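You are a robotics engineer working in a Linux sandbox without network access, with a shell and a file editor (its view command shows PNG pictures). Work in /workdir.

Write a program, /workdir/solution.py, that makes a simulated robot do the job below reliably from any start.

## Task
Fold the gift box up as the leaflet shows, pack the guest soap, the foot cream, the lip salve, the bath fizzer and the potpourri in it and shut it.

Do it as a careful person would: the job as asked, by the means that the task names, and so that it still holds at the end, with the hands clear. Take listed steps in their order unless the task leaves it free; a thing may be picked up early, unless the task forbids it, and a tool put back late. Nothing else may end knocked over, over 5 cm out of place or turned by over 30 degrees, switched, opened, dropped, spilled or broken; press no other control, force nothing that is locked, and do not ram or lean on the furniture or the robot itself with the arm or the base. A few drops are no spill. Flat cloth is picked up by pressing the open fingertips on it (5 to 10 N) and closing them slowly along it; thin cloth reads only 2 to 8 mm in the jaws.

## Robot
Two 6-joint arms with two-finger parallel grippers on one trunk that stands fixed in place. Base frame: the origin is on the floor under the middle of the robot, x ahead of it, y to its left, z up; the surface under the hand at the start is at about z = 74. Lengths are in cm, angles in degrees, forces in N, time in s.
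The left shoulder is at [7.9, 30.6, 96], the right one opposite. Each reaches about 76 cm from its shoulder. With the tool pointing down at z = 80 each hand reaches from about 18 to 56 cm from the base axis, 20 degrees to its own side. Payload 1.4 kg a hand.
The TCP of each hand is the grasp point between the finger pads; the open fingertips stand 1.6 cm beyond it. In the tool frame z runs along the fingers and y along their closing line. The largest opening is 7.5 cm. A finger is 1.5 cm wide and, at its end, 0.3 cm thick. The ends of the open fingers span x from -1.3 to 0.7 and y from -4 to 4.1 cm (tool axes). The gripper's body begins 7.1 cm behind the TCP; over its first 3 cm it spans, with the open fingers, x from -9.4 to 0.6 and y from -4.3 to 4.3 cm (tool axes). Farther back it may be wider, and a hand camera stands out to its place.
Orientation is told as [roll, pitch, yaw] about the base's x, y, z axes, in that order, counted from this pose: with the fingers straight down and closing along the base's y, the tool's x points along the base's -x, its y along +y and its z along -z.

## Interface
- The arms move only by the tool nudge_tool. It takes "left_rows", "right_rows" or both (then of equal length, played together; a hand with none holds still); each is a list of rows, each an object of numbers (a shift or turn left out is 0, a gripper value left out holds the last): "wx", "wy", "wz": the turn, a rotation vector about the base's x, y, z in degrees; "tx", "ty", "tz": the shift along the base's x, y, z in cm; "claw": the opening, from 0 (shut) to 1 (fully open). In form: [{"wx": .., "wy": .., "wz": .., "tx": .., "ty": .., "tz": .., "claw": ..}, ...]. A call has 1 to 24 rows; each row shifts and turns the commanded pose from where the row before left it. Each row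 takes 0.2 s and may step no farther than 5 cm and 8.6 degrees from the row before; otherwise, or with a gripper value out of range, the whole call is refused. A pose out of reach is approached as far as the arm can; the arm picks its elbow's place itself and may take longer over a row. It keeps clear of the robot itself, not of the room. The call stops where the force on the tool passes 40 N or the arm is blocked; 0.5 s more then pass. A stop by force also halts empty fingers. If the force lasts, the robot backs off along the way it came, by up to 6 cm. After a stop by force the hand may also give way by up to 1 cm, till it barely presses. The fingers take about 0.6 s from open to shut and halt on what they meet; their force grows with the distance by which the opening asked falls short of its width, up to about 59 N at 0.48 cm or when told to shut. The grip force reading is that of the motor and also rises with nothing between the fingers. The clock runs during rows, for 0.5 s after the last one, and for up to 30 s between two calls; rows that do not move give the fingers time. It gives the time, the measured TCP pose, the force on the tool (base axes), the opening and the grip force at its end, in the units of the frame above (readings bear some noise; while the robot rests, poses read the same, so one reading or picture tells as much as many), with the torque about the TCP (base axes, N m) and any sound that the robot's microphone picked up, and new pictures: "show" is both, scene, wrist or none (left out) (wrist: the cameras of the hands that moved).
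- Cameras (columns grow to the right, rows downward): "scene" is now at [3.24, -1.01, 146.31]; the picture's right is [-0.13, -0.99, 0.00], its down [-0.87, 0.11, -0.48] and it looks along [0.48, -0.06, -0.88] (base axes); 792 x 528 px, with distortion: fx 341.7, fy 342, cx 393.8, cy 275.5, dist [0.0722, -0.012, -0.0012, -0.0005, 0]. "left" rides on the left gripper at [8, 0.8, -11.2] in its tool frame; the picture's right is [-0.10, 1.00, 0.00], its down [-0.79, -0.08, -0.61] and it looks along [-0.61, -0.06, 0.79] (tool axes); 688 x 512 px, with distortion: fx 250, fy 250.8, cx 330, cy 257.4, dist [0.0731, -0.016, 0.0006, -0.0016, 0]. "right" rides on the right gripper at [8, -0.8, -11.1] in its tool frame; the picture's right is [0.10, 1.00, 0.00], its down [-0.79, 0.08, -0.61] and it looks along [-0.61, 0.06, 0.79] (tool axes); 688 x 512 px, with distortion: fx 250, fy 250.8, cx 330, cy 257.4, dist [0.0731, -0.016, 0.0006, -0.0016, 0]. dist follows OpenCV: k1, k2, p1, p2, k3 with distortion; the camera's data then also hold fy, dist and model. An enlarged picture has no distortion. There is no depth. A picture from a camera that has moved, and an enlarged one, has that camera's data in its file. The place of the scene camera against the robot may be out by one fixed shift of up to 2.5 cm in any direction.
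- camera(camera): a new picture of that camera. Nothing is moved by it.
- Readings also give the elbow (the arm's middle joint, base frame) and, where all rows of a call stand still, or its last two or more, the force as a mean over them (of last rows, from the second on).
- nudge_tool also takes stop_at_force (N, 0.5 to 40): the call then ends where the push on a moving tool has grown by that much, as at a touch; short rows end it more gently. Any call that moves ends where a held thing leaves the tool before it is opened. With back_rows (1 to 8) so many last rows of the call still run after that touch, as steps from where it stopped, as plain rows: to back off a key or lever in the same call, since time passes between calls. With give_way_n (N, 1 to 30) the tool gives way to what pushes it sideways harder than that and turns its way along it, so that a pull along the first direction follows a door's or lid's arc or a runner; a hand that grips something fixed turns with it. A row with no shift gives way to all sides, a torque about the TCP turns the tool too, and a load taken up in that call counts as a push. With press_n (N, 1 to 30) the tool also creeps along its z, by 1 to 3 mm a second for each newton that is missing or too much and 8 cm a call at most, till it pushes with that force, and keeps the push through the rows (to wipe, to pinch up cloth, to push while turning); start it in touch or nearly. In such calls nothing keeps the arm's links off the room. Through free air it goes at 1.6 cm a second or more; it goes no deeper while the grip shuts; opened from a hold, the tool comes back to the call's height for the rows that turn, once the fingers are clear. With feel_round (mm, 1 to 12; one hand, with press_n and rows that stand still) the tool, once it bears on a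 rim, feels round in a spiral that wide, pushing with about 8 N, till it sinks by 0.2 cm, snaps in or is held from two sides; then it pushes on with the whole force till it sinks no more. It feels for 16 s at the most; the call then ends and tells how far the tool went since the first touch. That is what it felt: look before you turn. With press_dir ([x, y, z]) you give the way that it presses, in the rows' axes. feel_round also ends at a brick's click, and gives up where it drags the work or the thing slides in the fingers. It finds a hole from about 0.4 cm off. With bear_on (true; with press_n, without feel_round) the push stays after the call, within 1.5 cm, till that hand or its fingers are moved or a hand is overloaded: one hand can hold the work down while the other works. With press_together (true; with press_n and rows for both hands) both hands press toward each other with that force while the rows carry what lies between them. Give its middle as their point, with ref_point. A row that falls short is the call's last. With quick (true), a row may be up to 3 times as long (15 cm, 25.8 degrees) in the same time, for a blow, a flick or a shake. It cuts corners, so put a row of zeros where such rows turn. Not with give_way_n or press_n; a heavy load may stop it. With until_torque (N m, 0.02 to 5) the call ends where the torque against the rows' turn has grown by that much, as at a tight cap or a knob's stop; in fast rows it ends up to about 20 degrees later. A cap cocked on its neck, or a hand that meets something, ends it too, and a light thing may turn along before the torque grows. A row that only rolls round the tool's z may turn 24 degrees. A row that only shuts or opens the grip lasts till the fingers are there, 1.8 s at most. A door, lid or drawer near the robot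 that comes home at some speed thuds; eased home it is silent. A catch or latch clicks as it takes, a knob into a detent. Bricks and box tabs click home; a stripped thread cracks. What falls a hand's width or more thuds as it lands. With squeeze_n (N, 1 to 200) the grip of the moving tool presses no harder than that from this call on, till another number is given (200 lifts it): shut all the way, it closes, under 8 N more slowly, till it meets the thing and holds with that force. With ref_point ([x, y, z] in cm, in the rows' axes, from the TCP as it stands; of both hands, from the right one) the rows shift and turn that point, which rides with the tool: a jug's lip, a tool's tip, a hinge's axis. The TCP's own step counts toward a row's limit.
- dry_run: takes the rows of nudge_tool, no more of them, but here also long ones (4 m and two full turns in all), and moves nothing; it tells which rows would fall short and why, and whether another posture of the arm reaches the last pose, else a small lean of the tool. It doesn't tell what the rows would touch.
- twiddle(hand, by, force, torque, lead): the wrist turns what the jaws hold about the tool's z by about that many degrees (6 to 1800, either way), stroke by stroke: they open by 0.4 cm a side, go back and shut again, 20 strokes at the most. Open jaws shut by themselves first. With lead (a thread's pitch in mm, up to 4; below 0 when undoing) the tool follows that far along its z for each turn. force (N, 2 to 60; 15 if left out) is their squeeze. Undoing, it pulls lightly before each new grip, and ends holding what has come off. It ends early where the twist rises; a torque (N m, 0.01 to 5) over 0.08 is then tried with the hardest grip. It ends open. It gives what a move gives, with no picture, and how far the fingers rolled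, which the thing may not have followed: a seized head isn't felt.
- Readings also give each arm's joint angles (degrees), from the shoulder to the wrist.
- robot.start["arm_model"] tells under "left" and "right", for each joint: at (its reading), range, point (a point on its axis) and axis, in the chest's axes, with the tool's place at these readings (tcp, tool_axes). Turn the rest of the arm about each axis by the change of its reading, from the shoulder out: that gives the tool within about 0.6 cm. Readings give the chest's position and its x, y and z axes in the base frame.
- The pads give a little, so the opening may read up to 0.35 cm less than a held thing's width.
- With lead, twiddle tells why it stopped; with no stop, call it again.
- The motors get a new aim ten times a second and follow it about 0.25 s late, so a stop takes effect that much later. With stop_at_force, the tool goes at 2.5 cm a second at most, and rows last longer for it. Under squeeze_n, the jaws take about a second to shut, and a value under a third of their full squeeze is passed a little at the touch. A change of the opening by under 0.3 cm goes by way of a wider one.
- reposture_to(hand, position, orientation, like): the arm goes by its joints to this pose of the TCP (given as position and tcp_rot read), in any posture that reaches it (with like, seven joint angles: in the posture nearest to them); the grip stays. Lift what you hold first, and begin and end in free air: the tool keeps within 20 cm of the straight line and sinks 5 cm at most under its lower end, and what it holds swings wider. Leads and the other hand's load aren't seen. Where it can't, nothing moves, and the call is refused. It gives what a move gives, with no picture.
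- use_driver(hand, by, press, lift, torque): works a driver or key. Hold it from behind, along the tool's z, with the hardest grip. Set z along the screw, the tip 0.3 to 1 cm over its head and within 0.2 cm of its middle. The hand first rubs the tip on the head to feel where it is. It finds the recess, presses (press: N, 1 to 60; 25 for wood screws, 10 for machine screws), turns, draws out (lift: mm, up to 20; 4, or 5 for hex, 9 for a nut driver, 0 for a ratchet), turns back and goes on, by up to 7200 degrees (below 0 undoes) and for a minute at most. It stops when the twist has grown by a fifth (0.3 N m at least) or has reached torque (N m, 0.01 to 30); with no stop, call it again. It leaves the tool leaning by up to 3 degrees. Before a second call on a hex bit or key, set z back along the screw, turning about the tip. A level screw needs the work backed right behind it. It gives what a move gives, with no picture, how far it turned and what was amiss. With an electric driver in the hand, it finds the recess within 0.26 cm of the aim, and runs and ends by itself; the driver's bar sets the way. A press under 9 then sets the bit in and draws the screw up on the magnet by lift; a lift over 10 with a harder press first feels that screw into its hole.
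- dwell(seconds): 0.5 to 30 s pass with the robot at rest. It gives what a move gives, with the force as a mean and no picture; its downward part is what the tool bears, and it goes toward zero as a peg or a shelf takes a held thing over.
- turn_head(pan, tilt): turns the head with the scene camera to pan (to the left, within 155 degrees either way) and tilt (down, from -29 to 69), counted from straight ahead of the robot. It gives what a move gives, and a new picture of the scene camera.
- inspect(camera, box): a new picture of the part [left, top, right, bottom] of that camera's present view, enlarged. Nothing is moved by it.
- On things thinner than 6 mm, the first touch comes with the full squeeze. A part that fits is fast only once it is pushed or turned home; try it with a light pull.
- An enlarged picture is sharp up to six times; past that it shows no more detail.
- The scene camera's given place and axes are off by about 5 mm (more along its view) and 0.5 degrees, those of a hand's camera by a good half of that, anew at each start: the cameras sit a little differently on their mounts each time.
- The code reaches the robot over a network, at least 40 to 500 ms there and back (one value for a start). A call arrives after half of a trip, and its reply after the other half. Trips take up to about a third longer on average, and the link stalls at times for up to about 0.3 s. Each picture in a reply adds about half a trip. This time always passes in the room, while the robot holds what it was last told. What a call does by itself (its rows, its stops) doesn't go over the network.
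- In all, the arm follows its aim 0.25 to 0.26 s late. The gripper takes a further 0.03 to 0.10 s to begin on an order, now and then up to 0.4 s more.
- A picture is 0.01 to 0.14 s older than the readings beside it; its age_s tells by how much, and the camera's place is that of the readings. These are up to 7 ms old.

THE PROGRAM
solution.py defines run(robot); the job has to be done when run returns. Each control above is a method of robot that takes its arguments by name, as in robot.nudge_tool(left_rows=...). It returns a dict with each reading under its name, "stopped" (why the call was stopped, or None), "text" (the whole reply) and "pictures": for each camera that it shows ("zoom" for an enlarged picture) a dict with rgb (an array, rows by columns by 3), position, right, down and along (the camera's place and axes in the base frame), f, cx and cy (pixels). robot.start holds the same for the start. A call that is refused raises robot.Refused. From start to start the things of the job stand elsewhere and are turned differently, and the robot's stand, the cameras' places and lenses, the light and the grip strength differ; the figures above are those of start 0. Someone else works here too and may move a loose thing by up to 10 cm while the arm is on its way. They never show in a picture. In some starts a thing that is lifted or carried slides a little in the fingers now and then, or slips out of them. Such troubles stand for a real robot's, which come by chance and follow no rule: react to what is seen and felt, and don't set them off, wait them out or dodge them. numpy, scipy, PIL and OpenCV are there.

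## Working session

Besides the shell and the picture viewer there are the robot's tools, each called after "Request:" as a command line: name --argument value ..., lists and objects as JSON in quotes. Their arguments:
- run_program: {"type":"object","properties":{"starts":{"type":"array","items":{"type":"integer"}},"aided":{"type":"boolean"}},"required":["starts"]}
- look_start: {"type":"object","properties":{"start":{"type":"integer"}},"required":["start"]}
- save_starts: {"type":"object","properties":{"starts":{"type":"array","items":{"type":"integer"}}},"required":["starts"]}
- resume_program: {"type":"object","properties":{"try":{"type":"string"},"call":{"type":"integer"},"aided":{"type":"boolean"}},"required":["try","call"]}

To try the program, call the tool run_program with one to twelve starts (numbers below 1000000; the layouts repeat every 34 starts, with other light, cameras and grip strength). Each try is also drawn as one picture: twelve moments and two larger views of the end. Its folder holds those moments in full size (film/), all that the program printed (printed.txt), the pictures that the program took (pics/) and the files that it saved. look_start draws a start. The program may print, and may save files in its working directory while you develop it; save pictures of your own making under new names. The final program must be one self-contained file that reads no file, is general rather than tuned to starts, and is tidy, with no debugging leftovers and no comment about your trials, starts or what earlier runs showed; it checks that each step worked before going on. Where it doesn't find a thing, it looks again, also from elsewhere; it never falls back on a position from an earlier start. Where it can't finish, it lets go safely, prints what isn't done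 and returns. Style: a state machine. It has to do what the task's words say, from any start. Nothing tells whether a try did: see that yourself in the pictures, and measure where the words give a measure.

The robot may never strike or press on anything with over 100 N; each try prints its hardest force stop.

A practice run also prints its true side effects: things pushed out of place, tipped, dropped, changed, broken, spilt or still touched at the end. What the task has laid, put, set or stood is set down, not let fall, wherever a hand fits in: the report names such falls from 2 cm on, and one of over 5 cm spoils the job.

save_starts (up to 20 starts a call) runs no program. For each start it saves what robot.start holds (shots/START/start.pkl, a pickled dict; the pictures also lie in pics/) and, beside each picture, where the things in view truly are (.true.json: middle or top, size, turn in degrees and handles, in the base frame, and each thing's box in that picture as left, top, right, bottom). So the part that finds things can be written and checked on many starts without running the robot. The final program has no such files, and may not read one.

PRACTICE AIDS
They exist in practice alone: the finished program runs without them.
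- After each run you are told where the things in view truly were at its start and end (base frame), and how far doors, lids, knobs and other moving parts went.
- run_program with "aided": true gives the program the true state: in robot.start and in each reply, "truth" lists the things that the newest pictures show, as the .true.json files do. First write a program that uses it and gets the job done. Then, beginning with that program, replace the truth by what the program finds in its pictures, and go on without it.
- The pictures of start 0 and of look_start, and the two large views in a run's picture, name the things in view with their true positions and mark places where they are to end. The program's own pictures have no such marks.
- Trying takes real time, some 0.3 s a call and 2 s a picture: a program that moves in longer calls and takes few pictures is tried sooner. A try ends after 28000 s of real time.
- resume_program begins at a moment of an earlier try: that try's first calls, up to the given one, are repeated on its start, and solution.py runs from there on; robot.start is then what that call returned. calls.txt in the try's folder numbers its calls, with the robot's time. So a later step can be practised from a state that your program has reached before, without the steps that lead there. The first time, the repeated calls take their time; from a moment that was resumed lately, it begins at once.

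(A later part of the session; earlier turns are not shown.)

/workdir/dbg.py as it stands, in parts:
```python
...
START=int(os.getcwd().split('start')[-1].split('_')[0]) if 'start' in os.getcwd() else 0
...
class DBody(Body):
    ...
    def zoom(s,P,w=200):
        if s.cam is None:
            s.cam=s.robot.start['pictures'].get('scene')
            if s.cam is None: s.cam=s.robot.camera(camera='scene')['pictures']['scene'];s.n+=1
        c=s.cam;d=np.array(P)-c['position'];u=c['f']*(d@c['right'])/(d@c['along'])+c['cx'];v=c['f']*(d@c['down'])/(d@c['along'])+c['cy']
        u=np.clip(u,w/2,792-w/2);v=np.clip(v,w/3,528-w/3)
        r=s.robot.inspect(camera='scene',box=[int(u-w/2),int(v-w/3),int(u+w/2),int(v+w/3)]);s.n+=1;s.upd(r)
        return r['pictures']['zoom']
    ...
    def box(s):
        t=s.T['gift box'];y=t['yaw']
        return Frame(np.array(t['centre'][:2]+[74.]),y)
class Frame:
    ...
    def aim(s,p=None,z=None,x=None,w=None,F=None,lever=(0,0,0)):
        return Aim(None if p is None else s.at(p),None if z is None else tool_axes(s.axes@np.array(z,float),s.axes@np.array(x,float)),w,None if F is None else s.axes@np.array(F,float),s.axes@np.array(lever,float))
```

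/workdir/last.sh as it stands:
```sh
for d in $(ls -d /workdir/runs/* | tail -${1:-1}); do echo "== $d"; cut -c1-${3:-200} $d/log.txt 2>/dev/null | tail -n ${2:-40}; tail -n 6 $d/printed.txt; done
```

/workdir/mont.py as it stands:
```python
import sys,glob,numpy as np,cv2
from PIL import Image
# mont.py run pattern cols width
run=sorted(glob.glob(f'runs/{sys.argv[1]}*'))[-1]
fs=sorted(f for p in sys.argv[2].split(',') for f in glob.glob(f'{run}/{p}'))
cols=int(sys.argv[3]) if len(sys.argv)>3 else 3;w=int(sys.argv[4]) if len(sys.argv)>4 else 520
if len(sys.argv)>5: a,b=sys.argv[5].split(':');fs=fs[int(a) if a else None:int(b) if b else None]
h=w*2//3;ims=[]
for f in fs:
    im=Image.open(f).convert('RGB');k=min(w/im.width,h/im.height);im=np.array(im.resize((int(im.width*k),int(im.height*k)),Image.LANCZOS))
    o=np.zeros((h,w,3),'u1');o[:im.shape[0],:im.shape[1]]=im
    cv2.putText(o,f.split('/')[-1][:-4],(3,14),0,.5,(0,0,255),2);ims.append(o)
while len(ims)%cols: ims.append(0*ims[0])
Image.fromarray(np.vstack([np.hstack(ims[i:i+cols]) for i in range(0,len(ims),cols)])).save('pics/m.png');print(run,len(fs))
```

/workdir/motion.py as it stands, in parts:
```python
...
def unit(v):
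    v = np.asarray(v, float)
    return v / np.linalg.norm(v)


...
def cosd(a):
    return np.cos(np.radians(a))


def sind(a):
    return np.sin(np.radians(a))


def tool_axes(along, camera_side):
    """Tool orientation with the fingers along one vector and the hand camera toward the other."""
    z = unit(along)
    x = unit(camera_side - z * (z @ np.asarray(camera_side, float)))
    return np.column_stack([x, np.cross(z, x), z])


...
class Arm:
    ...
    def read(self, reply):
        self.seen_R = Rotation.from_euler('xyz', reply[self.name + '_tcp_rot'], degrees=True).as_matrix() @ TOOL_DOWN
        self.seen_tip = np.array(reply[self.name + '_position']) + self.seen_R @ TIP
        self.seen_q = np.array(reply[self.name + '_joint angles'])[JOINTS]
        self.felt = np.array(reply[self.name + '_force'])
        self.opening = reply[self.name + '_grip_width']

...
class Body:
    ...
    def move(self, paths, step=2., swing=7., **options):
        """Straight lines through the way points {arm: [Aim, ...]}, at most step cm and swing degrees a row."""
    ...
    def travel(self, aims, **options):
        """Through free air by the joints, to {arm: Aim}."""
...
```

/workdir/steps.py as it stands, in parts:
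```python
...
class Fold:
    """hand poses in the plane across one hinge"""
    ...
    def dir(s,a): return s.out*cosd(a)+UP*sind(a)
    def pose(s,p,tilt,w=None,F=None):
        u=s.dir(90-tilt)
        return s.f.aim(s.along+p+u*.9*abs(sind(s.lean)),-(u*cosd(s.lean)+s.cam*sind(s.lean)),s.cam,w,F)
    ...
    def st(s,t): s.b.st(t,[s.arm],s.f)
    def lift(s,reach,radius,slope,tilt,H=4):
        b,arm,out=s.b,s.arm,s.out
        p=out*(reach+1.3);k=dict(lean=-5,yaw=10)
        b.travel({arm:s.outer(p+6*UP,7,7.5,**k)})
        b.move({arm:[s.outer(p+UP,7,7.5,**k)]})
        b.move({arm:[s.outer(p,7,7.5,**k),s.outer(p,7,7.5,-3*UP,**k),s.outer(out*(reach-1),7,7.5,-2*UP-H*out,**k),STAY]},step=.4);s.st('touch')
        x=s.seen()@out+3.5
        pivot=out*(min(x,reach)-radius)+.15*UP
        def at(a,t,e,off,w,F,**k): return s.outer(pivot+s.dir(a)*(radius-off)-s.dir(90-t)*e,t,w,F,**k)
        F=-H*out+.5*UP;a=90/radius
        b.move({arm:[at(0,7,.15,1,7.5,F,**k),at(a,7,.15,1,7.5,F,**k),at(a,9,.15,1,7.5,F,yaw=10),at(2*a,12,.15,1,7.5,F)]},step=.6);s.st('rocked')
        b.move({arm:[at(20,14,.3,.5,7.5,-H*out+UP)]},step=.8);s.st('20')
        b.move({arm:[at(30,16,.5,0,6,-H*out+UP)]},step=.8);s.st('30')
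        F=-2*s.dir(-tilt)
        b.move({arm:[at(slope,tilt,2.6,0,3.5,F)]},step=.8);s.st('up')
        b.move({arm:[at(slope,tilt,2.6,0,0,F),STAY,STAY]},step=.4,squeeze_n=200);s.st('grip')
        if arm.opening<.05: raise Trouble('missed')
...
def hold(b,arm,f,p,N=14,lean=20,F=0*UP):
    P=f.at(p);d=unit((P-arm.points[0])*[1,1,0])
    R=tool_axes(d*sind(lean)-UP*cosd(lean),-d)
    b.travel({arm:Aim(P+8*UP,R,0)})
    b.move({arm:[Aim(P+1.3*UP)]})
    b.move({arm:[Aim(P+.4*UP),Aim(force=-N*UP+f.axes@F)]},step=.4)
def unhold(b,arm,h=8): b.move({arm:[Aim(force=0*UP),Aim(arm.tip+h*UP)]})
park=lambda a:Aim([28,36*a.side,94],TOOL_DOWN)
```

Request:
run_program --starts '[1,35]' --aided true

```text
start 1: the program ran to its end; ended at 60 s after 27 calls; force stops 0; side effects: gift right side is still touched; gift left side is still touched; picture: runs/027_start1/film.png
truly, at the start (base frame, cm): gift box middle [37.3, 1.4, 74.1], turned 5.0 degrees; guest soap middle [28.0, -28.6, 75.0], turned 35.0 degrees; gift box inside top [37.3, 1.6, 74.3], turned 5.0 degrees; foot cream middle [46.4, -26.6, 75.0], turned -51.0 degrees; lip salve middle [44.1, -41.9, 74.8], turned 8.0 degrees; bath fizzer middle [41.1, 45.9, 75.0], turned -169.0 degrees; potpourri middle [58.6, 37.3, 75.0], turned 101.0 degrees; gift box lid flap middle [34.3, 35.0, 74.1], turned to 0.0 degrees (shut 90.0, open 0.0); gift box lid middle [35.3, 24.3, 74.1], turned to 0.0 degrees (shut 90.0, open 0.0); gift box right lid wing middle [45.4, 25.5, 74.1], turned to 0.0 degrees (shut 90.0, open 0.0); gift box left lid wing middle [25.1, 23.7, 74.1], turned to 0.0 degrees (shut 90.0, open 0.0); gift box inner wall middle [38.8, -15.9, 74.1], turned to 0.0 degrees (shut 90.0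, open 0.0); gift box back wall middle [36.2, 13.1, 74.1], turned to -0.0 degrees (shut 90.0, open 0.0); gift box left front ear middle [27.1, -11.2, 74.1], turned to -0.0 degrees (shut 90.0, open 0.0); gift box wall top middle [38.5, -13.1, 74.1], turned to -0.0 degrees (shut 90.0, open 0.0); gift box right back ear middle [47.4, 14.1, 74.1], turned to 0.0 degrees (shut 90.0, open 0.0)
truly, at the end (base frame, cm): gift box middle [33.8, 3.0, 79.3], turned 4.0 degrees; guest soap middle [28.0, -28.6, 75.0], turned 35.0 degrees; gift box inside top [33.7, 3.2, 79.4], turned 4.0 degrees; foot cream middle [46.4, -26.6, 75.0], turned -51.0 degrees; bath fizzer middle [41.1, 45.9, 75.0], turned -169.0 degrees; potpourri middle [58.6, 37.3, 75.0], turned 101.0 degrees; gift box right back ear middle [41.1, 15.3, 86.7], turned to 0.8 degrees (shut 90.0, open 0.0); gift box left side middle [25.8, 2.3, 76.9], turned to 103.9 degrees (shut 90.0, open 0.0); gift box right side middle [42.2, 3.6, 86.4], turned to 25.2 degrees (shut 90.0, open 0.0); gift box left front ear middle [26.8, -9.4, 76.5], turned to -1.5 degrees (shut 90.0, open 0.0); gift box front wall middle [34.9, -8.7, 79.1], turned to 1.5 degrees (shut 90.0, open 0.0); gift box back wall middle [32.6, 14.7, 79.8], turned to 3.7 degrees (shut 90.0, open 0.0); gift box wall top middle [35.1, -11.5, 79.0], turned to -0.0 degrees (shut 90.0, open 0.0); gift box left back ear middle [24.5, 13.9, 77.1], turned to -3.5 degrees (shut 90.0, open 0.0); gift box right lid wing middle [39.0, 26.6, 87.1], turned to 1.4 degrees (shut 90.0, open 0.0); gift box inner wall middle [35.3, -14.4, 79.0], turned to -0.0 degrees (shut 90.0, open 0.0)
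truly, parts that move: gift box lid flap turns from 90 (shut) to 0 (open) degrees: 0 at the start, 0 to 0 on the way, 0 at the end; gift box lid turns from 90 (shut) to 0 (open) degrees: 0 at the start, -0.5 to 0 on the way, -0.1 at the end; gift box right lid wing turns from 90 (shut) to 0 (open) degrees: 0 at the start, 0 to 2.7 on the way, 1.4 at the end; gift box left lid wing turns from 90 (shut) to 0 (open) degrees: 0 at the start, 0 to 0 on the way, 0 at the end; gift box inner wall turns from 90 (shut) to 0 (open) degrees: 0 at the start, 0 to 0 on the way, -0 at the end; gift box back wall turns from 90 (shut) to 0 (open) degrees: -0 at the start, -1.4 to 7.4 on the way, 3.7 at the end; gift box left front ear turns from 90 (shut) to 0 (open) degrees: -0 at the start, -2.8 to -0 on the way, -1.5 at the end; gift box wall top turns from 90 (shut) to 0 (open) degrees: -0 at the start, -0 to -0 on the way, -0 at the end

start 35: the program ran to its end; ended at 76 s after 33 calls; force stops 0; side effects: none; picture: runs/027_start35/film.png
truly, at the start (base frame, cm): gift box middle [37.3, 1.4, 74.1], turned 5.0 degrees; guest soap middle [28.0, -28.6, 75.0], turned 35.0 degrees; gift box inside top [37.3, 1.6, 74.3], turned 5.0 degrees; foot cream middle [46.4, -26.6, 75.0], turned -51.0 degrees; lip salve middle [44.1, -41.9, 74.8], turned 8.0 degrees; bath fizzer middle [41.1, 45.9, 75.0], turned -169.0 degrees; potpourri middle [58.6, 37.3, 75.0], turned 101.0 degrees; gift box lid flap middle [34.3, 35.0, 74.1], turned to 0.0 degrees (shut 90.0, open 0.0); gift box lid middle [35.3, 24.3, 74.1], turned to 0.0 degrees (shut 90.0, open 0.0); gift box right lid wing middle [45.4, 25.5, 74.1], turned to 0.0 degrees (shut 90.0, open 0.0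); gift box left lid wing middle [25.1, 23.7, 74.1], turned to 0.0 degrees (shut 90.0, open 0.0); gift box inner wall middle [38.8, -15.9, 74.1], turned to 0.0 degrees (shut 90.0, open 0.0); gift box back wall middle [36.2, 13.1, 74.1], turned to -0.0 degrees (shut 90.0, open 0.0); gift box left front ear middle [27.1, -11.2, 74.1], turned to -0.0 degrees (shut 90.0, open 0.0); gift box right back ear middle [47.4, 14.1, 74.1], turned to 0.0 degrees (shut 90.0, open 0.0); gift box wall top middle [38.5, -13.1, 74.1], turned to -0.0 degrees (shut 90.0, open 0.0)
truly, at the end (base frame, cm): gift box middle [35.8, 2.3, 74.2], turned 2.0 degrees; guest soap middle [28.0, -28.6, 75.0], turned 35.0 degrees; gift box inside top [35.8, 2.5, 74.3], turned 2.0 degrees; foot cream middle [46.4, -26.6, 75.0], turned -51.0 degrees; lip salve middle [44.1, -41.9, 74.8], turned 8.0 degrees; bath fizzer middle [41.1, 45.9, 75.0], turned -169.0 degrees; potpourri middle [58.6, 37.3, 75.0], turned 101.0 degrees; gift box lid flap middle [34.6, 36.0, 74.2], turned to 0.0 degrees (shut 90.0, open 0.0); gift box left lid wing middle [24.8, 25.2, 74.2], turned to 1.3 degrees (shut 90.0, open 0.0); gift box lid middle [35.0, 25.3, 74.1], turned to 0.1 degrees (shut 90.0, open 0.0); gift box left back ear middle [25.8, 13.7, 76.5], turned to -1.3 degrees (shut 90.0, open 0.0); gift box right lid wing middle [45.2, 26.0, 74.2], turned to 1.3 degrees (shut 90.0, open 0.0); gift box inner wall middle [36.5, -15.1, 74.2], turned to 0.0 degrees (shut 90.0, open 0.0); gift box back wall middle [35.4, 14.1, 74.2], turned to -0.2 degrees (shut 90.0, open 0.0); gift box left front ear middle [26.6, -9.7, 76.5], turned to -1.3 degrees (shut 90.0, open 0.0); gift box wall top middle [36.4, -12.3,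 74.2], turned to 0.0 degrees (shut 90.0, open 0.0)
truly, parts that move: gift box lid flap turns from 90 (shut) to 0 (open) degrees: 0 at the start, 0 to 0 on the way, 0 at the end; gift box lid turns from 90 (shut) to 0 (open) degrees: 0 at the start, -0.6 to 3.5 on the way, 0.1 at the end; gift box right lid wing turns from 90 (shut) to 0 (open) degrees: 0 at the start, 0 to 2.6 on the way, 1.3 at the end; gift box left lid wing turns from 90 (shut) to 0 (open) degrees: 0 at the start, 0 to 1.3 on the way, 1.3 at the end; gift box inner wall turns from 90 (shut) to 0 (open) degrees: 0 at the start, 0 to 0 on the way, 0 at the end; gift box back wall turns from 90 (shut) to 0 (open) degrees: -0 at the start, -1.6 to 7.5 on the way, -0.2 at the end; gift box left front ear turns from 90 (shut) to 0 (open) degrees: -0 at the start, -2.8 to -0 on the way, -1.3 at the end; gift box right back ear turns from 90 (shut) to 0 (open) degrees: 0 at the start, -3.1 to 4 on the way, -0.9 at the end
```

```bash
cd /workdir && sh last.sh 2 50 190
```

```text
== /workdir/runs/027_start1
[4] hold l:[11.1 4.8 0.7] e[-0.4 -0.2 -0. ] r[0 1 0] F[4 -1 17] w0.00 g40 box[37.3, 1.4, 74.1]5
[7] touch r:[-10.1 -3. 0.4] e[-0.8 -0.4 -0.1] r[-1 2 0] F[-7 -1 1] w7.50 g0 box[37.4, 1.3, 74.2]6
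[8] rocked r:[-9.5 -2.8 2.9] e[-0.9 -0.9 -0.6] r[-2 2 0] F[-2 0 -4] w7.50 g0 box[37.7, 1.1, 74.8]7 t4 Rs=4 bw=2
[9] 20 r:[-8.7 -2.8 7.5] e[-0.7 -1. -0.5] r[-2 2 0] F[-5 -3 -4] w7.50 g0 box[38.0, 1.2, 76.4]7 t15 Ls=4 Rs=15 bw=5 Rw=1
[10] 30 r:[-7.9 -3. 11. ] e[-0.4 -1.1 -0.4] r[-2 1 0] F[-4 -2 -3] w6.06 g2 box[38.6, 1.1, 77.8]8 t25 Ls=5 Rs=25 bw=7 Rw=2
[11] up r:[-9.1 -3. 9.9] e[-2.4 -1.2 -1.2] r[-3 6 1] F[-5 0 2] w3.60 g3 box[38.6, 1.0, 77.5]8 t23 Ls=6 Rs=23 bw=6 Rw=3
[12] grip r:[-9. -3. 10.] e[-0.7 -1.2 -0.4] r[-3 1 0] F[-1 -1 2] w0.24 g21 box[38.5, 1.0, 76.7]9 t17 Ls=48 Rs=17 bw=4 Rw=2
[15] 90 r:[-6.8 -0.8 4.9] e[1.8 0.2 2.4] r[0 -4 0] F[-5 -6 14] w0.20 g52 box[40.0, 2.5, 74.1]5 Ls=83 Rbe=6 fw=1 Rw=1
[16] 136 r:[-6.7 -0.5 3.3] e[0.4 0.5 1.5] r[1 0 -1] F[-14 -6 7] w0.18 g52 box[36.4, 2.7, 74.1]3 Ls=136 Rs=9 Lfe=-1 Rw=1
[17] 80 r:[-11.5 -0.1 5.1] e[0.6 0.9 2.6] r[2 -1 -2] F[-3 -2 19] w0.18 g52 box[35.8, 2.4, 74.2]2 Ls=79 Lfe=-1 Lbe=-1 Rw=1
[20] touch l:[9.6 7.2 0.6] e[0.3 -0.3 0.1] r[-1 -1 0] F[9 -3 2] w7.50 g1 box[35.8, 2.5, 74.2]3 Ls=79 Rs=9 Lfe=-1 Lbe=-1 Rw=1
[21] rocked l:[8.8 6.9 3.5] e[0.7 0.1 0. ] r[0 -1 0] F[8 0 -2] w7.50 g0 box[35.6, 2.9, 75.1]4 t6 Ls=86 Rs=11 Lfe=-1 Lbe=-1 fw=1 bw=2 Rw=1
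[22] 20 l:[7.5 6.9 8.4] e[0. 0.1 0.4] r[0 0 0] F[-2 3 -1] w7.50 g1 box[35.2, 2.8, 76.9]4 t19 Ls=98 Rs=12 Lfe=-2 Lbe=-3 fw=2 bw=4 Rw=1
[23] 30 l:[6.4 6.9 11.7] e[-0.5 0. 0.3] r[0 1 0] F[8 -1 -2] w6.06 g2 box[34.6, 2.8, 78.2]4 t28 Ls=107 Rs=16 Lfe=-2 Lbe=-4 fw=2 bw=4 Rw=1
[24] up l:[5.8 6.7 13. ] e[0.9 -0.1 0.1] r[-1 -2 1] F[10 0 1] w3.56 g1 box[34.1, 2.8, 79.1]4 t35 Ls=114 Rs=18 Lfe=-3 Lbe=-5 fw=2 bw=4 Rw=1
[25] grip l:[6.5 6.9 13. ] e[0. 0. 0.6] r[0 0 1] F[-5 3 0] w0.76 g6 box[34.1, 2.9, 79.2]4 t36 Ls=114 Rs=24 Lfe=-3 Lbe=-5 fw=2 bw=4 Rw=1
  !! 27 {'right hand out of reach, approached as far as the arm can': "row 1 (row 1: the arm can't take that pose from this posture; short by 0.0 cm and 3.0 degrees)"}
[27] TROUBLE box[33.8, 3.0, 79.3]4 t34 Ls=104 Rs=25 Lfe=-2 Lbe=-4 fw=2 bw=4 Rw=1
== /workdir/runs/027_start35
[4] hold l:[11. 4.9 0.6] e[-0.5 -0.1 -0.1] r[0 1 0] F[0 0 16] w0.00 g36 box[37.3, 1.4, 74.1]5
[7] touch r:[-10.1 -3.1 0.5] e[-0.8 -0.6 -0. ] r[-2 2 1] F[-6 0 0] w7.50 g0 box[37.5, 1.3, 74.2]6
[8] rocked r:[-9.5 -2.8 2.8] e[-0.9 -1. -0.7] r[-2 2 0] F[-5 -2 -4] w7.50 g0 box[37.7, 1.1, 74.8]7 t4 Rs=4 bw=2
[9] 20 r:[-8.7 -2.8 7.4] e[-0.7 -1. -0.6] r[-2 1 0] F[-8 -5 -3] w7.50 g0 box[38.0, 1.2, 76.4]7 t15 Ls=4 Rs=15 bw=4 Rw=1
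[10] 30 r:[-7.9 -2.9 11. ] e[-0.4 -1. -0.5] r[-2 1 0] F[-4 -3 -2] w6.08 g2 box[38.6, 1.1, 77.8]8 t25 Ls=5 Rs=25 bw=8 Rw=2
[11] up r:[-9.1 -2.9 10.1] e[-2.4 -1.1 -1. ] r[-3 6 1] F[-2 2 3] w3.60 g2 box[38.7, 1.0, 77.6]8 t24 Ls=6 Rs=24 bw=6 Rw=3
[12] grip r:[-9. -3. 10.] e[-0.7 -1.2 -0.4] r[-3 2 0] F[-1 0 1] w0.25 g22 box[38.6, 0.9, 76.7]9 t17 Ls=47 Rs=17 bw=4 Rw=2
[15] 90 r:[-6.9 -0.8 5. ] e[1.8 0.2 2.5] r[0 -5 0] F[-4 -5 13] w0.20 g52 box[39.9, 2.5, 74.1]5 Ls=83 Rbe=4 fw=1 Rw=1
[16] 136 r:[-6.5 -0.5 3.3] e[0.5 0.5 1.5] r[1 -1 -1] F[-14 -8 7] w0.17 g51 box[36.5, 2.5, 74.1]3 Ls=136 Rs=9 Lfe=-1 Rw=1
[17] 80 r:[-11.5 -0.2 5.1] e[0.5 0.8 2.6] r[2 -1 -2] F[-3 -1 19] w0.17 g52 box[35.7, 2.3, 74.2]2 Ls=80 Lfe=-1 Lbe=-1 Rbe=1 Rw=1
[20] touch l:[9.5 7.2 0.5] e[0.2 -0.4 0. ] r[-1 -1 0] F[5 -1 0] w7.50 g0 box[35.7, 2.4, 74.1]3 Ls=79 Rs=9 Lfe=-1 Lbe=-1 Rw=1
[21] rocked l:[8.7 6.9 3.4] e[0.7 0.1 -0. ] r[0 -1 0] F[2 2 -2] w7.50 g0 box[35.5, 2.7, 75.1]4 t6 Ls=86 Rs=11 Lfe=-1 Lbe=-1 fw=1 bw=2 Rw=1
[22] 20 l:[7.5 6.9 8.2] e[0.1 0.1 0.3] r[0 0 0] F[-1 3 -2] w7.50 g0 box[35.1, 2.7, 76.9]4 t18 Ls=98 Rs=12 Lfe=-2 Lbe=-3 fw=2 bw=4 Rw=1
[23] 30 l:[6.2 6.8 11.9] e[-0.7 -0. 0.5] r[0 2 0] F[0 1 -2] w6.05 g2 box[34.4, 2.7, 78.3]4 t29 Ls=108 Rs=16 Lfe=-2 Lbe=-4 fw=2 bw=4 Rw=1
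[24] up l:[5.8 6.7 13. ] e[1. -0.2 0.1] r[-1 -1 0] F[11 -1 0] w3.48 g2 box[34.0, 2.7, 79.1]4 t35 Ls=114 Rs=18 Lfe=-3 Lbe=-5 fw=2 bw=4 Rw=1
[25] grip l:[6.5 6.8 13. ] e[0.1 -0.1 0.6] r[0 0 1] F[-4 4 1] w0.78 g6 box[34.0, 2.8, 79.2]4 t36 Ls=114 Rs=24 Lfe=-3 Lbe=-5 fw=2 bw=4 Rw=1
[29] 95 l:[8.8 6.3 3.5] e[-1. 0.3 1. ] r[0 3 1] F[5 -3 5] w0.90 g12 box[34.6, 2.7, 74.2]1 Ls=69 Rs=72 Rfe=1 Lbe=-2 fw=1 Rw=1
[30] 140 l:[9.3 5.2 3.3] e[1.1 -0.8 1.6] r[-3 -3 0] F[0 0 8] w0.28 g22 box[39.2, 1.8, 74.2]0 Ls=69 Rs=139 Rfe=-3 Lbe=-1 Rbe=-3 Rw=1
[31] rest l:[8.1 6.3 9.3] e[-0.2 0.3 -0.4] r[1 1 0] F[5 -1 -1] w2.05 g0 box[35.8, 2.3, 74.2]2 Ls=69 Rs=72 Lbe=-1 Rw=1
[33] end box[35.8, 2.3, 74.2]2 Lfe=-1 Lbe=-1 Lw=1 Rw=1
```

```bash
cd /workdir
cat >> steps.py <<'E'
def ear(b,arm,f,sx,sy,side,flip,b0,top,rho,u=3.0):
    up=sx*X*cosd(side)+UP*sind(side);inn=-sx*X*sind(side)+UP*cosd(side)
    C=np.array([8.66*sx,8.82*sy,.15])
    def P(be,u,w=None,turn=None):
        d=lambda a:sy*Y*cosd(a)+inn*sind(a)
        return f.aim(C+up*u+d(be)*rho,-up,flip*d(be if turn is None else turn),w)
    b.travel({arm:P(b0/3,9,3.5,b0)})
    b.move({arm:[P(b0/3,u,3.5,b0),STAY,P(b0,u,0),STAY,STAY]},step=1.2);b.st('grip',[arm],f)
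    last=b0
    for a in(90,120,top):
        b.move({arm:[P(e,u) for e in np.linspace(last,a,5)[1:]]});last=a;b.st(f'{a}',[arm],f)
    b.move({arm:[P(e,u) for e in np.linspace(top,90,5)[1:]]+[Aim(width=2.5),STAY,P(90,9)]});b.st('rest',[arm],f)
E
cat > solution.py <<'E'
import sys; sys.path.insert(0,'/workdir')
from steps import *
def run(robot):
    b=DBody(robot);v=START//34;L,R=b.left,b.right
    try:
        b.zoom([36,5,75],300)
        f=b.box()
        P=np.array([33,-5,105.]);view=unit(P-[3,-1,146]);z=Y
        b.travel({R:Aim(P,tool_axes(z,np.cross(z,view)),0)});b.zoom(P-9*Y,200);b.st('show',[R])
        b.travel({R:park(R)})
        hold(b,L,f,[0,17,.3],N=12);b.st('hold',[L],f)
        ear(b,R,f,1,-1,78,1,0,155,3.7)
        f=b.box()
        ear(b,R,f,-1,-1,72,-1,35,160,2.6)
        b.travel({R:park(R)});b.zoom(f.at(0,0,2),160);b.st('end')
    except Trouble as e: b.st('TROUBLE')
E
```

```text
(no output)
```

Request:
resume_program --try "027_start35" --call 33 --aided true

```text
start 35: the program ran to its end; ended at 131 s after 22 calls; force stops 0; side effects: gift lid is still touched; picture: runs/028_start35/film.png
truly, at the start (base frame, cm): gift box middle [37.3, 1.4, 74.1], turned 5.0 degrees; guest soap middle [28.0, -28.6, 75.0], turned 35.0 degrees; gift box inside top [37.3, 1.6, 74.3], turned 5.0 degrees; foot cream middle [46.4, -26.6, 75.0], turned -51.0 degrees; lip salve middle [44.1, -41.9, 74.8], turned 8.0 degrees; bath fizzer middle [41.1, 45.9, 75.0], turned -169.0 degrees; potpourri middle [58.6, 37.3, 75.0], turned 101.0 degrees; gift box lid flap middle [34.3, 35.0, 74.1], turned to 0.0 degrees (shut 90.0, open 0.0); gift box lid middle [35.3, 24.3, 74.1], turned to 0.0 degrees (shut 90.0, open 0.0); gift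 box right lid wing middle [45.4, 25.5, 74.1], turned to 0.0 degrees (shut 90.0, open 0.0); gift box left lid wing middle [25.1, 23.7, 74.1], turned to 0.0 degrees (shut 90.0, open 0.0); gift box inner wall middle [38.8, -15.9, 74.1], turned to 0.0 degrees (shut 90.0, open 0.0); gift box back wall middle [36.2, 13.1, 74.1], turned to -0.0 degrees (shut 90.0, open 0.0); gift box left front ear middle [27.1, -11.2, 74.1], turned to -0.0 degrees (shut 90.0, open 0.0); gift box right back ear middle [47.4, 14.1, 74.1], turned to 0.0 degrees (shut 90.0, open 0.0); gift box wall top middle [38.5, -13.1, 74.1], turned to -0.0 degrees (shut 90.0, open 0.0)
truly, at the end (base frame, cm): gift box middle [36.1, 2.4, 74.2], turned 3.0 degrees; guest soap middle [28.0, -28.6, 75.0], turned 35.0 degrees; gift box inside top [36.1, 2.6, 74.3], turned 3.0 degrees; foot cream middle [46.4, -26.6, 75.0], turned -51.0 degrees; lip salve middle [44.1, -41.9, 74.8], turned 8.0 degrees; bath fizzer middle [41.1, 45.9, 75.0], turned -169.0 degrees; potpourri middle [58.6, 37.3, 75.0], turned 101.0 degrees; gift box lid middle [35.0, 25.3, 74.1], turned to 0.1 degrees (shut 90.0, open 0.0); gift box back wall middle [35.5, 14.1, 74.1], turned to -0.1 degrees (shut 90.0, open 0.0); gift box left back ear middle [26.0, 13.6, 76.5], turned to -1.3 degrees (shut 90.0, open 0.0); gift box left lid wing middle [24.8, 25.1, 74.2], turned to 1.3 degrees (shut 90.0, open 0.0); gift box right back ear middle [45.0, 14.5, 76.6], turned to -0.9 degrees (shut 90.0, open 0.0); gift box right lid wing middle [45.2, 26.1, 74.2], turned to 1.3 degrees (shut 90.0, open 0.0); gift box lid flap middle [34.5, 36.0, 74.1], turned to 0.0 degrees (shut 90.0, open 0.0); gift box left side middle [26.6, 1.9, 76.6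], turned to 69.9 degrees (shut 90.0, open 0.0); gift box right side middle [45.5, 2.8, 76.6], turned to 71.6 degrees (shut 90.0, open 0.0)
truly, parts that move: gift box lid flap turns from 90 (shut) to 0 (open) degrees: 0 at the start, 0 to 0 on the way, 0 at the end; gift box lid turns from 90 (shut) to 0 (open) degrees: 0 at the start, -0.6 to 3.9 on the way, 0.1 at the end; gift box right lid wing turns from 90 (shut) to 0 (open) degrees: 0 at the start, 0 to 2.6 on the way, 1.3 at the end; gift box left lid wing turns from 90 (shut) to 0 (open) degrees: 0 at the start, 0 to 1.3 on the way, 1.3 at the end; gift box inner wall turns from 90 (shut) to 0 (open) degrees: 0 at the start, 0 to 0 on the way, -0 at the end; gift box back wall turns from 90 (shut) to 0 (open) degrees: -0 at the start, -4.1 to 7.5 on the way, -0.1 at the end; gift box left front ear turns from 90 (shut) to 0 (open) degrees: -0 at the start, -2.8 to 157.9 on the way, 81.8 at the end; gift box right back ear turns from 90 (shut) to 0 (open) degrees: 0 at the start, -3.1 to 4 on the way, -0.9 at the end
```

```bash
cd /workdir && sh last.sh 1 50 210;python3 mont.py 028 'pics/*zoom.png' 2 700 1:
```

```text
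== /workdir/runs/028_start35
[4] show r:[33.1 -5.1 105.4] e[0.1 -0.1 0.4] r[0 0 -1] F[0 0 2] w0.00 g40 box[35.8, 2.3, 74.2]2 Ls=69 Lfe=-1 Lbe=-1 Lw=1 Rw=1
[8] hold l:[-0.6 17.1 0.7] e[-0.6 0.1 0. ] r[0 0 1] F[1 -1 14] w0.00 g36 box[35.8, 2.3, 74.2]2 Ls=69 Rs=72 Lbe=-1 Lw=1 Rw=1
[10] grip r:[9.1 -12.7 3.2] e[-0.2 -0.2 0.1] r[0 0 -1] F[3 1 -1] w0.20 g52 box[35.8, 2.3, 74.2]2 Rfe=1 Lbe=-1 Lw=1
[11] 90 r:[4.9 -8.5 4.3] e[-0.8 0.3 0.5] r[1 1 0] F[5 5 -1] w0.20 g52 box[35.9, 2.3, 74.2]2 Rs=77 Rfe=90 Lbe=-1 Lw=1
[12] 120 r:[5.4 -6.2 4.3] e[-0.7 0.8 0.5] r[1 1 0] F[3 3 -1] w0.20 g52 box[35.9, 2.3, 74.2]2 t1 Rs=77 Rfe=120 Lbe=-1 Lw=1
[13] 155 r:[7.4 -4.4 4. ] e[-0.4 1.1 0.6] r[2 1 0] F[-5 0 0] w0.20 g51 box[35.9, 2.3, 74.3]2 t1 Rs=77 Rfe=154 Lbe=-1 Lw=1 Rw=1
[14] rest r:[7.1 -8.5 9.5] e[0.2 0.3 -0.3] r[1 -3 0] F[10 6 0] w2.50 g0 MISS[28 64 38 86 85 26] box[35.9, 2.3, 74.2]2 Rs=72 Rfe=80 Lbe=-1 Lw=1 Rw=1
[16] grip r:[-7.8 -10.9 4.2] e[0.4 0. 0.7] r[0 -1 -1] F[-3 -4 4] w0.20 g52 box[36.0, 2.4, 74.3]2 t1 Ls=72 Lfe=34 Lbe=-1 bw=1 Lw=1
[17] 90 r:[-6.4 -8. 4.5] e[0.7 0.9 0.7] r[2 -2 -1] F[-2 -2 1] w0.20 g52 box[36.0, 2.4, 74.3]2 t1 Ls=72 Lfe=88 Lbe=-1 Lw=1
[18] 120 r:[-6.8 -6.1 4.4] e[0.6 1.4 0.7] r[3 -2 -1] F[-1 -1 0] w0.20 g52 box[36.0, 2.4, 74.4]2 t1 Ls=72 Lfe=118 Lbe=-1 bw=-1 lid=2 Lw=1
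[19] 160 r:[-8.5 -4.7 3.7] e[0.3 1.7 0.4] r[4 -1 -1] F[-1 0 0] w0.20 g52 box[36.1, 2.4, 74.5]3 Ls=71 Lfe=158 Lbe=-1 bw=-4 lid=4 Lw=1 Rw=1
[20] rest r:[-9. -9. 10.] e[-0.1 -0.2 0.5] r[0 0 0] F[0 -1 -2] w2.50 g0 box[36.1, 2.4, 74.2]3 Ls=70 Lfe=82 Lbe=-1 Lw=1 Rw=1
[22] end box[36.1, 2.4, 74.2]3 Ls=70 Rs=72 Lbe=-1 Lw=1 Rw=1
runs/028_start35 3
```

View /workdir/pics/m.png

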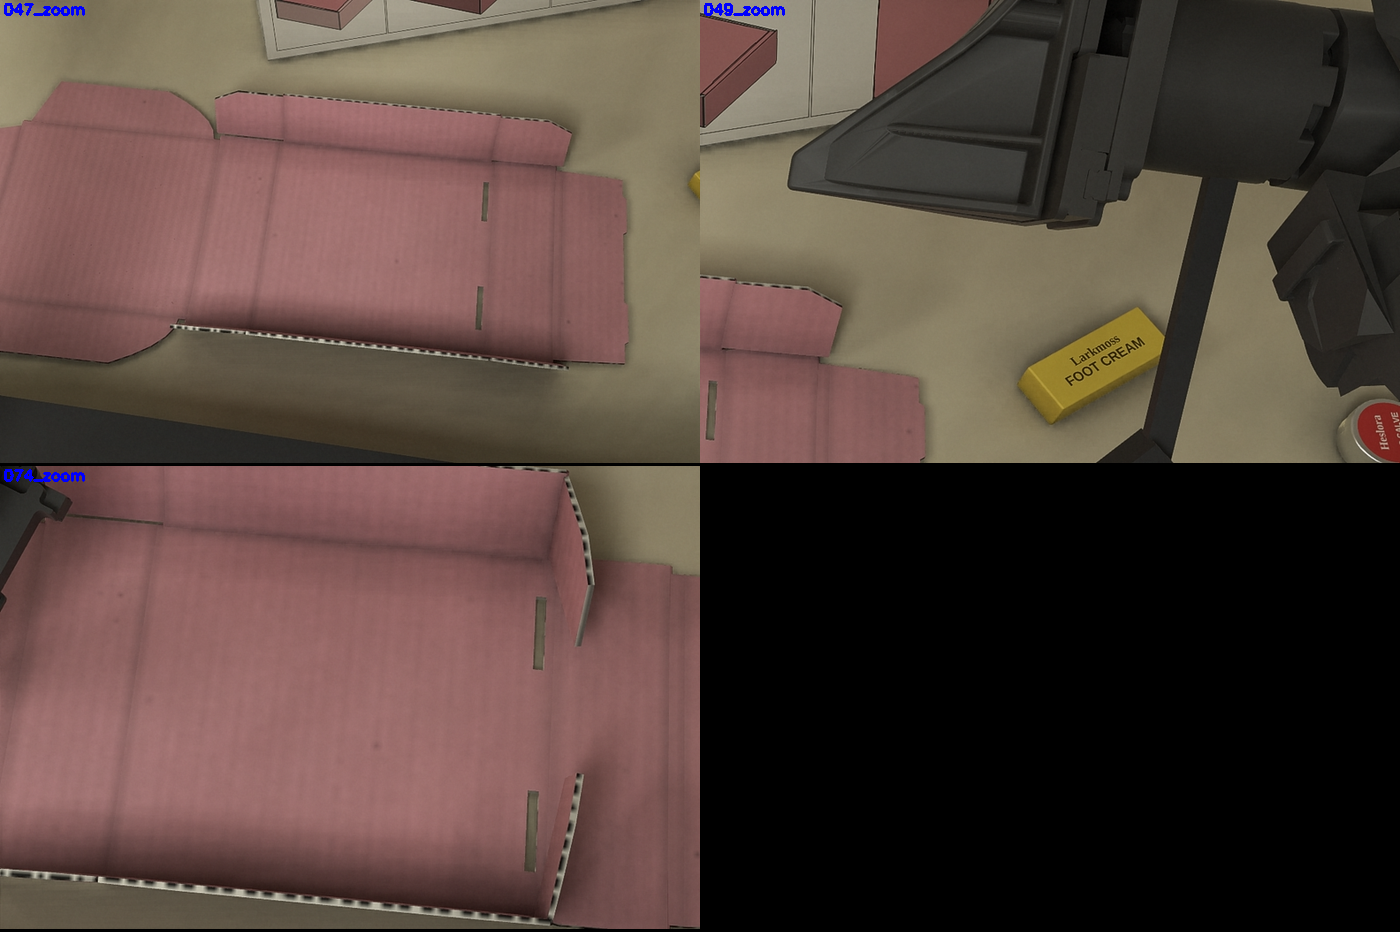

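```bash
cd /workdir
tail -3 runs/028_start35/calls.txt; python3 - <<'E'
s=open('steps.py').read()
s=s.replace("def lift(s,reach,radius,slope,tilt,H=4):","def catch(s,reach,radius,H=4):")
s=s.replace("        b.move({arm:[at(20,14","        return at\n    def lift(s,reach,radius,slope,tilt,H=4):\n        b,arm,out=s.b,s.arm,s.out;at=s.catch(reach,radius,H)\n        b.move({arm:[at(20,14")
s+='''
def front(b,arm,f):
    n=Fold(b,arm,f,-Y,-X,.9*X,22);at=n.catch(19.85,10.7,5);out=-Y
    b.move({arm:[at(30,10,.3,.5,6,-4*out+UP),at(50,5,.3,0,4,-3*out+UP)]},step=.8);n.st('50')
    b.move({arm:[at(70,0,.3,0,3,-2.5*out),at(88,0,.5,0,3,-2.5*out)]},step=.8);n.st('88')
    n.lean=0;n.along=0*X
    H=9.17*out+.15*UP
    def held(root,inner,w=0,rho=1.6): return n.pose(H+n.dir(root)*5.09+n.dir((root+inner)/2)*.68+n.dir(inner)*rho,90-inner,w,0*UP)
    b.move({arm:[at(88,0,3.2,0,3,-2.5*out-2*UP,lean=0),held(88,92),STAY,STAY]},step=.8);n.st('grip')
    b.move({arm:[held(70,100),held(50,110),held(30,115),held(8,120)]},step=1);n.st('knee');b.zoom(f.at(0,-5,2),200)
    b.move({arm:[held(30,105),held(50,100),Aim(width=2.5),STAY,held(50,100,2.5,7)]},step=1);n.st('rest')
    def inner(o,z,t,w,F): return n.pose(H+o*out+z*UP+n.dir(-t)*w/2,t,w,F)
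    b.move({arm:[inner(5.5,11,15,4.5,0*UP),inner(5,7,15,4.5,0*UP),inner(2.5,7,15,4.5,0*UP),inner(0,7.2,15,4.5,-1.5*out)]},step=1);n.st('a')
    b.move({arm:[inner(-3,6.4,15,4.5,-1*out-2*UP)]},step=.8);n.st('b')
    b.move({arm:[inner(-3.6,5,12,4.5,-5*UP)]},step=.6);n.st('c')
    b.move({arm:[inner(-3.3,3.2,6,3.8,-5*UP)]},step=.6);n.st('d');b.zoom(f.at(0,-5,2),200)
    b.move({arm:[inner(-2,2.2,0,2.3,-4*UP)]},step=.6);n.st('e')
    b.move({arm:[inner(-.35,1.6,0,0,-3*UP),STAY]},step=.6);n.st('f')
    b.move({arm:[Aim(width=4,force=0*UP),STAY,Aim(arm.tip+10*UP)]});n.st('g')
'''
open('steps.py','w').write(s)
E
cat > solution.py <<'E'
import sys; sys.path.insert(0,'/workdir')
from steps import *
def run(robot):
    b=DBody(robot);v=START//34;L,R=b.left,b.right
    try:
        b.zoom([36,5,75],300)
        f=b.box()
        hold(b,R,f,[0,-13,.3],N=12)
        ear(b,L,f,1,1,75,1,0,170,3.7)
        f=b.box()
        ear(b,L,f,-1,1,72,-1,35,170,2.6)
        b.travel({L:park(L)});unhold(b,R);b.travel({R:park(R)})
        f=b.box()
        hold(b,L,f,[0,13,.3],N=12)
        ear(b,R,f,1,-1,75,1,0,170,3.7)
        f=b.box()
        ear(b,R,f,-1,-1,72,-1,35,170,2.6)
        unhold(b,L);b.travel({a:park(a) for a in b.arms});b.st('ears done')
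        f=b.box()
        hold(b,L,f,[0,3,.3],N=15,lean=40,F=-2*Y)
        front(b,R,f)
        unhold(b,L,12);b.travel({a:park(a) for a in b.arms});b.zoom(f.at(0,0,2),200);b.st('end')
    except Trouble as e: b.st('TROUBLE')
E
```

```text
53 128.0 s nudge_tool
54 130.8 s nudge_tool
55 131.1 s inspect
```

Request:
resume_program --try "027_start35" --call 33 --aided true

```text
start 35: the program ran to its end; ended at 227 s after 61 calls; force stops 0; side effects: none; picture: runs/029_start35/film.png
truly, at the start (base frame, cm): gift box middle [37.3, 1.4, 74.1], turned 5.0 degrees; guest soap middle [28.0, -28.6, 75.0], turned 35.0 degrees; gift box inside top [37.3, 1.6, 74.3], turned 5.0 degrees; foot cream middle [46.4, -26.6, 75.0], turned -51.0 degrees; lip salve middle [44.1, -41.9, 74.8], turned 8.0 degrees; bath fizzer middle [41.1, 45.9, 75.0], turned -169.0 degrees; potpourri middle [58.6, 37.3, 75.0], turned 101.0 degrees; gift box lid flap middle [34.3, 35.0, 74.1], turned to 0.0 degrees (shut 90.0, open 0.0); gift box lid middle [35.3, 24.3, 74.1], turned to 0.0 degrees (shut 90.0, open 0.0); gift box right lid wing middle [45.4, 25.5, 74.1], turned to 0.0 degrees (shut 90.0, open 0.0); gift box left lid wing middle [25.1, 23.7, 74.1], turned to 0.0 degrees (shut 90.0, open 0.0); gift box inner wall middle [38.8, -15.9, 74.1], turned to 0.0 degrees (shut 90.0, open 0.0); gift box back wall middle [36.2, 13.1, 74.1], turned to -0.0 degrees (shut 90.0, open 0.0); gift box left front ear middle [27.1, -11.2, 74.1], turned to -0.0 degrees (shut 90.0, open 0.0); gift box right back ear middle [47.4, 14.1, 74.1], turned to 0.0 degrees (shut 90.0, open 0.0); gift box wall top middle [38.5, -13.1, 74.1], turned to -0.0 degrees (shut 90.0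, open 0.0)
truly, at the end (base frame, cm): gift box middle [37.8, 2.2, 74.1], turned 9.0 degrees; guest soap middle [28.0, -28.6, 75.0], turned 35.0 degrees; gift box inside top [37.8, 2.3, 74.3], turned 9.0 degrees; foot cream middle [46.4, -26.6, 75.0], turned -51.0 degrees; lip salve middle [44.1, -41.9, 74.8], turned 8.0 degrees; bath fizzer middle [41.1, 45.9, 75.0], turned -169.0 degrees; potpourri middle [58.6, 37.3, 75.0], turned 101.0 degrees; gift box lid flap middle [32.8, 35.5, 74.2], turned to 0.1 degrees (shut 90.0, open 0.0); gift box left lid wing middle [24.3, 23.7, 74.2], turned to 1.2 degrees (shut 90.0, open 0.0); gift box lid middle [34.4, 24.9, 74.2], turned to -0.0 degrees (shut 90.0, open 0.0); gift box right lid wing middle [44.4, 26.7, 74.2], turned to 1.2 degrees (shut 90.0, open 0.0); gift box left back ear middle [29.6, 10.5, 77.5], turned to 77.9 degrees (shut 90.0, open 0.0); gift box back wall middle [36.1, 13.8, 74.2], turned to 0.0 degrees (shut 90.0, open 0.0); gift box inner wall middle [39.6, -9.7, 81.3], turned to 42.5 degrees (shut 90.0, open 0.0); gift box wall top middle [39.7, -10.1, 78.5], turned to 5.7 degrees (shut 90.0, open 0.0); gift box right back ear middle [43.1, 12.3, 77.5], turned to 82.4 degrees (shut 90.0, open 0.0)
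truly, parts that move: gift box lid flap turns from 90 (shut) to 0 (open) degrees: 0 at the start, 0 to 0.1 on the way, 0.1 at the end; gift box lid turns from 90 (shut) to 0 (open) degrees: 0 at the start, -0.1 to 1.9 on the way, -0 at the end; gift box right lid wing turns from 90 (shut) to 0 (open) degrees: 0 at the start, 0 to 1.3 on the way, 1.2 at the end; gift box left lid wing turns from 90 (shut) to 0 (open) degrees: 0 at the start, 0 to 1.3 on the way, 1.2 at the end; gift box inner wall turns from 90 (shut) to 0 (open) degrees: 0 at the start, 0 to 83.3 on the way, 42.5 at the end; gift box back wall turns from 90 (shut) to 0 (open) degrees: -0 at the start, -2.4 to 0.2 on the way, 0 at the end; gift box left front ear turns from 90 (shut) to 0 (open) degrees: -0 at the start, -1.3 to 166 on the way, 84.4 at the end; gift box right back ear turns from 90 (shut) to 0 (open) degrees: 0 at the start, -0.9 to 156.6 on the way, 82.4 at the end
```

```bash
cd /workdir && sh last.sh 1 50 210 | grep -v '] 90 \|] 120 ';python3 mont.py 029 'pics/*zoom.png' 2 600
```

```text
== /workdir/runs/029_start35
[7] grip l:[9.1 12.8 2.7] e[-0.3 0.2 -0.3] r[1 -1 1] F[3 -1 0] w0.20 g52 box[35.8, 2.3, 74.2]2 Rs=74 Lfe=-1 Rw=1
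[10] 170 l:[7.3 4.5 4. ] e[-1.5 -0.6 0.8] r[-4 2 -5] F[6 -1 1] w0.25 g52 box[35.3, 2.3, 74.6]4 t3 Ls=69 Rs=72 Lfe=-1 Rbe=157 fw=2 top=1 bw=-2
[11] rest l:[8. 8.4 9.7] e[0.5 -0.5 -0.1] r[-1 -3 0] F[-5 2 -4] w2.50 g0 MISS[22 61 45 86 84 23] box[35.4, 2.3, 74.2]4 Ls=69 Rs=72 Lfe=-1 Rbe=83 top=1
[13] grip l:[-7.7 10.8 4.1] e[0.5 -0.1 0.6] r[-1 -1 1] F[-2 2 1] w0.20 g52 box[35.4, 2.2, 74.3]4 t1 Ls=73 Lfe=-1 Lbe=36 top=1 Lw=1
[16] 170 l:[-8.8 4.2 3.5] e[0.4 -2. 0.3] r[-5 -2 4] F[3 -3 3] w0.20 g52 box[35.9, 2.3, 74.3]2 t1 Ls=70 Lfe=-1 Lbe=163 Rbe=83 fw=1 top=1 bw=-2
[17] rest l:[-9.1 9.2 9.6] e[-0.2 0.3 0.1] r[1 1 1] F[1 0 -3] w2.50 g0 box[35.7, 2.3, 74.2]3 Ls=68 Lfe=-1 Lbe=78 top=1 Lw=1
[25] grip r:[9.5 -12.4 3.8] e[0.1 0.2 0.7] r[1 -1 -1] F[1 0 3] w0.20 g52 box[35.7, 2.3, 74.2]3 Lbe=78 Rbe=83 top=1 Lw=1
[28] 170 r:[9.3 -4.2 4.4] e[0.5 1. 1.1] r[3 -2 3] F[11 4 1] w0.20 g52 box[36.3, 2.3, 74.2]4 Rs=77 Rfe=166 Lbe=78 Rbe=83 Lw=1 Rw=1
[29] rest r:[7.8 -8.6 9.6] e[0.4 0.2 -0.2] r[3 -7 -1] F[1 1 -2] w2.50 g0 MISS[28 65 36 86 83 25] box[36.9, 2.4, 74.2]7 Rs=72 Rfe=88 Lbe=78 Rbe=83 top=1 bw=-1 Lw=1
[31] grip r:[-7.8 -11. 4.6] e[0.4 -0.1 1.2] r[0 0 0] F[-5 -3 8] w0.20 g52 box[36.9, 2.7, 74.2]7 Ls=74 Lfe=35 Lbe=78 Rbe=82 top=1
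[34] 170 r:[-8.8 -4.2 4.1] e[0.3 2. 1. ] r[5 -1 -1] F[-1 2 5] w0.20 g52 box[37.2, 2.6, 74.1]8 Ls=72 Lfe=166 Lbe=78 Rbe=82 top=1 Lw=1
[35] rest r:[-8.9 -8.9 9.9] e[0.1 -0. 0.4] r[0 0 0] F[-2 -3 -3] w2.50 g0 box[37.2, 2.6, 74.2]8 Ls=70 Lfe=87 Lbe=78 Rbe=82 Lw=1 Rw=1
[37] ears done box[37.2, 2.6, 74.2]8 Lfe=87 Lbe=78 Rbe=82 Lw=1 Rw=1
[43] touch r:[-0.4 -15.7 0.4] e[0.2 -0.4 -0.1] r[0 -1 -1] F[-4 -8 1] w7.50 g1 box[37.7, 2.2, 74.1]8 Ls=70 Lfe=87 Rfe=87 Lbe=78 Rbe=82 top=1
[44] rocked r:[0.4 -15.2 3.6] e[0.3 -1.1 0.4] r[-2 -1 -1] F[3 -7 -2] w7.50 g2 box[37.7, 2.2, 74.1]8 Ls=70 Lfe=87 Rfe=87 Lbe=78 Rbe=82 fw=8 top=9 in=8
[45] 50 r:[0.3 -13.2 8.6] e[0.3 0.2 0.7] r[1 -1 0] F[0 -4 -3] w4.05 g1 box[37.7, 2.2, 74.1]8 Ls=70 Lfe=87 Rfe=87 Lbe=78 Rbe=82 fw=40 top=15 in=11
[46] 88 r:[0.2 -6.9 10.5] e[0.1 0.5 0.5] r[1 -1 0] F[-5 -5 -1] w3.02 g1 box[37.7, 2.2, 74.1]8 Ls=70 Rs=72 Lfe=87 Lbe=78 Rbe=82 fw=84 top=11 in=7
[47] grip r:[-0.3 -9.5 8.1] e[-0.3 -0.2 0.5] r[-1 0 0] F[-6 -2 -1] w0.20 g52 box[37.8, 2.2, 74.1]8 Ls=70 Lfe=87 Rfe=88 Lbe=78 Rbe=82 fw=84 top=7 in=4
[48] knee r:[-0.5 -13.4 4.1] e[-0.5 0.3 1.2] r[0 0 0] F[-8 -3 3] w0.20 g52 box[37.8, 2.2, 74.1]9 Ls=70 Lfe=87 Rfe=88 Lbe=78 Rbe=82 fw=22 top=16 in=83
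[50] rest r:[-0.1 -11.5 11.8] e[-0.1 -0.1 0.2] r[-1 0 0] F[0 -1 -3] w2.50 g0 box[37.8, 2.2, 74.1]9 Ls=70 Rs=72 Lfe=87 Lbe=78 Rbe=82 fw=44 top=6 in=42
[51] a r:[0. -11.2 7.4] e[0. 0.1 0.6] r[0 -1 -1] F[-8 -4 1] w4.50 g0 box[37.8, 2.2, 74.1]9 Ls=70 Lfe=87 Rfe=88 Lbe=78 Rbe=82 fw=75 top=7 in=50
[52] b r:[-0. -8.5 6.5] e[-0. -0.1 0.6] r[0 0 -1] F[-6 -5 3] w4.50 g0 box[37.8, 2.2, 74.1]9 Ls=72 Lfe=106 Rfe=104 Lbe=78 Rbe=82 fw=94 top=9 in=56
[53] c r:[0. -8.3 6.3] e[0. -0.5 1.6] r[0 0 -1] F[0 -3 10] w4.50 g0 box[37.8, 2.2, 74.1]9 Ls=72 Lfe=108 Rfe=107 Lbe=78 Rbe=82 fw=95 top=11 in=58
[54] d r:[-0. -7.9 6.2] e[-0. -0.1 3. ] r[1 0 -1] F[-6 -6 16] w3.75 g0 box[37.8, 2.2, 74.1]9 Ls=74 Lfe=110 Rfe=109 Lbe=78 Rbe=82 fw=95 top=12 in=62
[56] e r:[-0. -7.2 6.1] e[-0. 1.2 3.8] r[4 0 0] F[-4 -2 17] w2.30 g0 box[37.8, 2.2, 74.1]9 Ls=75 Lfe=111 Rfe=110 Lbe=78 Rbe=82 fw=95 top=12 in=65
[57] f r:[0.2 -6.3 6. ] e[0.2 2.6 4.3] r[6 -1 0] F[1 4 19] w0.00 g39 box[37.8, 2.2, 74.1]9 Ls=76 Lfe=112 Rfe=111 Lbe=78 Rbe=82 fw=95 top=11 in=69
[58] g r:[0.1 -9.1 12.1] e[0.1 -0.3 0.3] r[0 0 0] F[-2 -1 -3] w4.00 g0 box[37.8, 2.2, 74.1]9 Ls=70 Rs=72 Lfe=84 Lbe=78 Rbe=82 fw=54 top=6 in=42
[61] end box[37.8, 2.2, 74.1]9 Lbe=78 Rbe=82 top=6 in=42 Lw=1 Rw=1
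runs/029_start35 5
```

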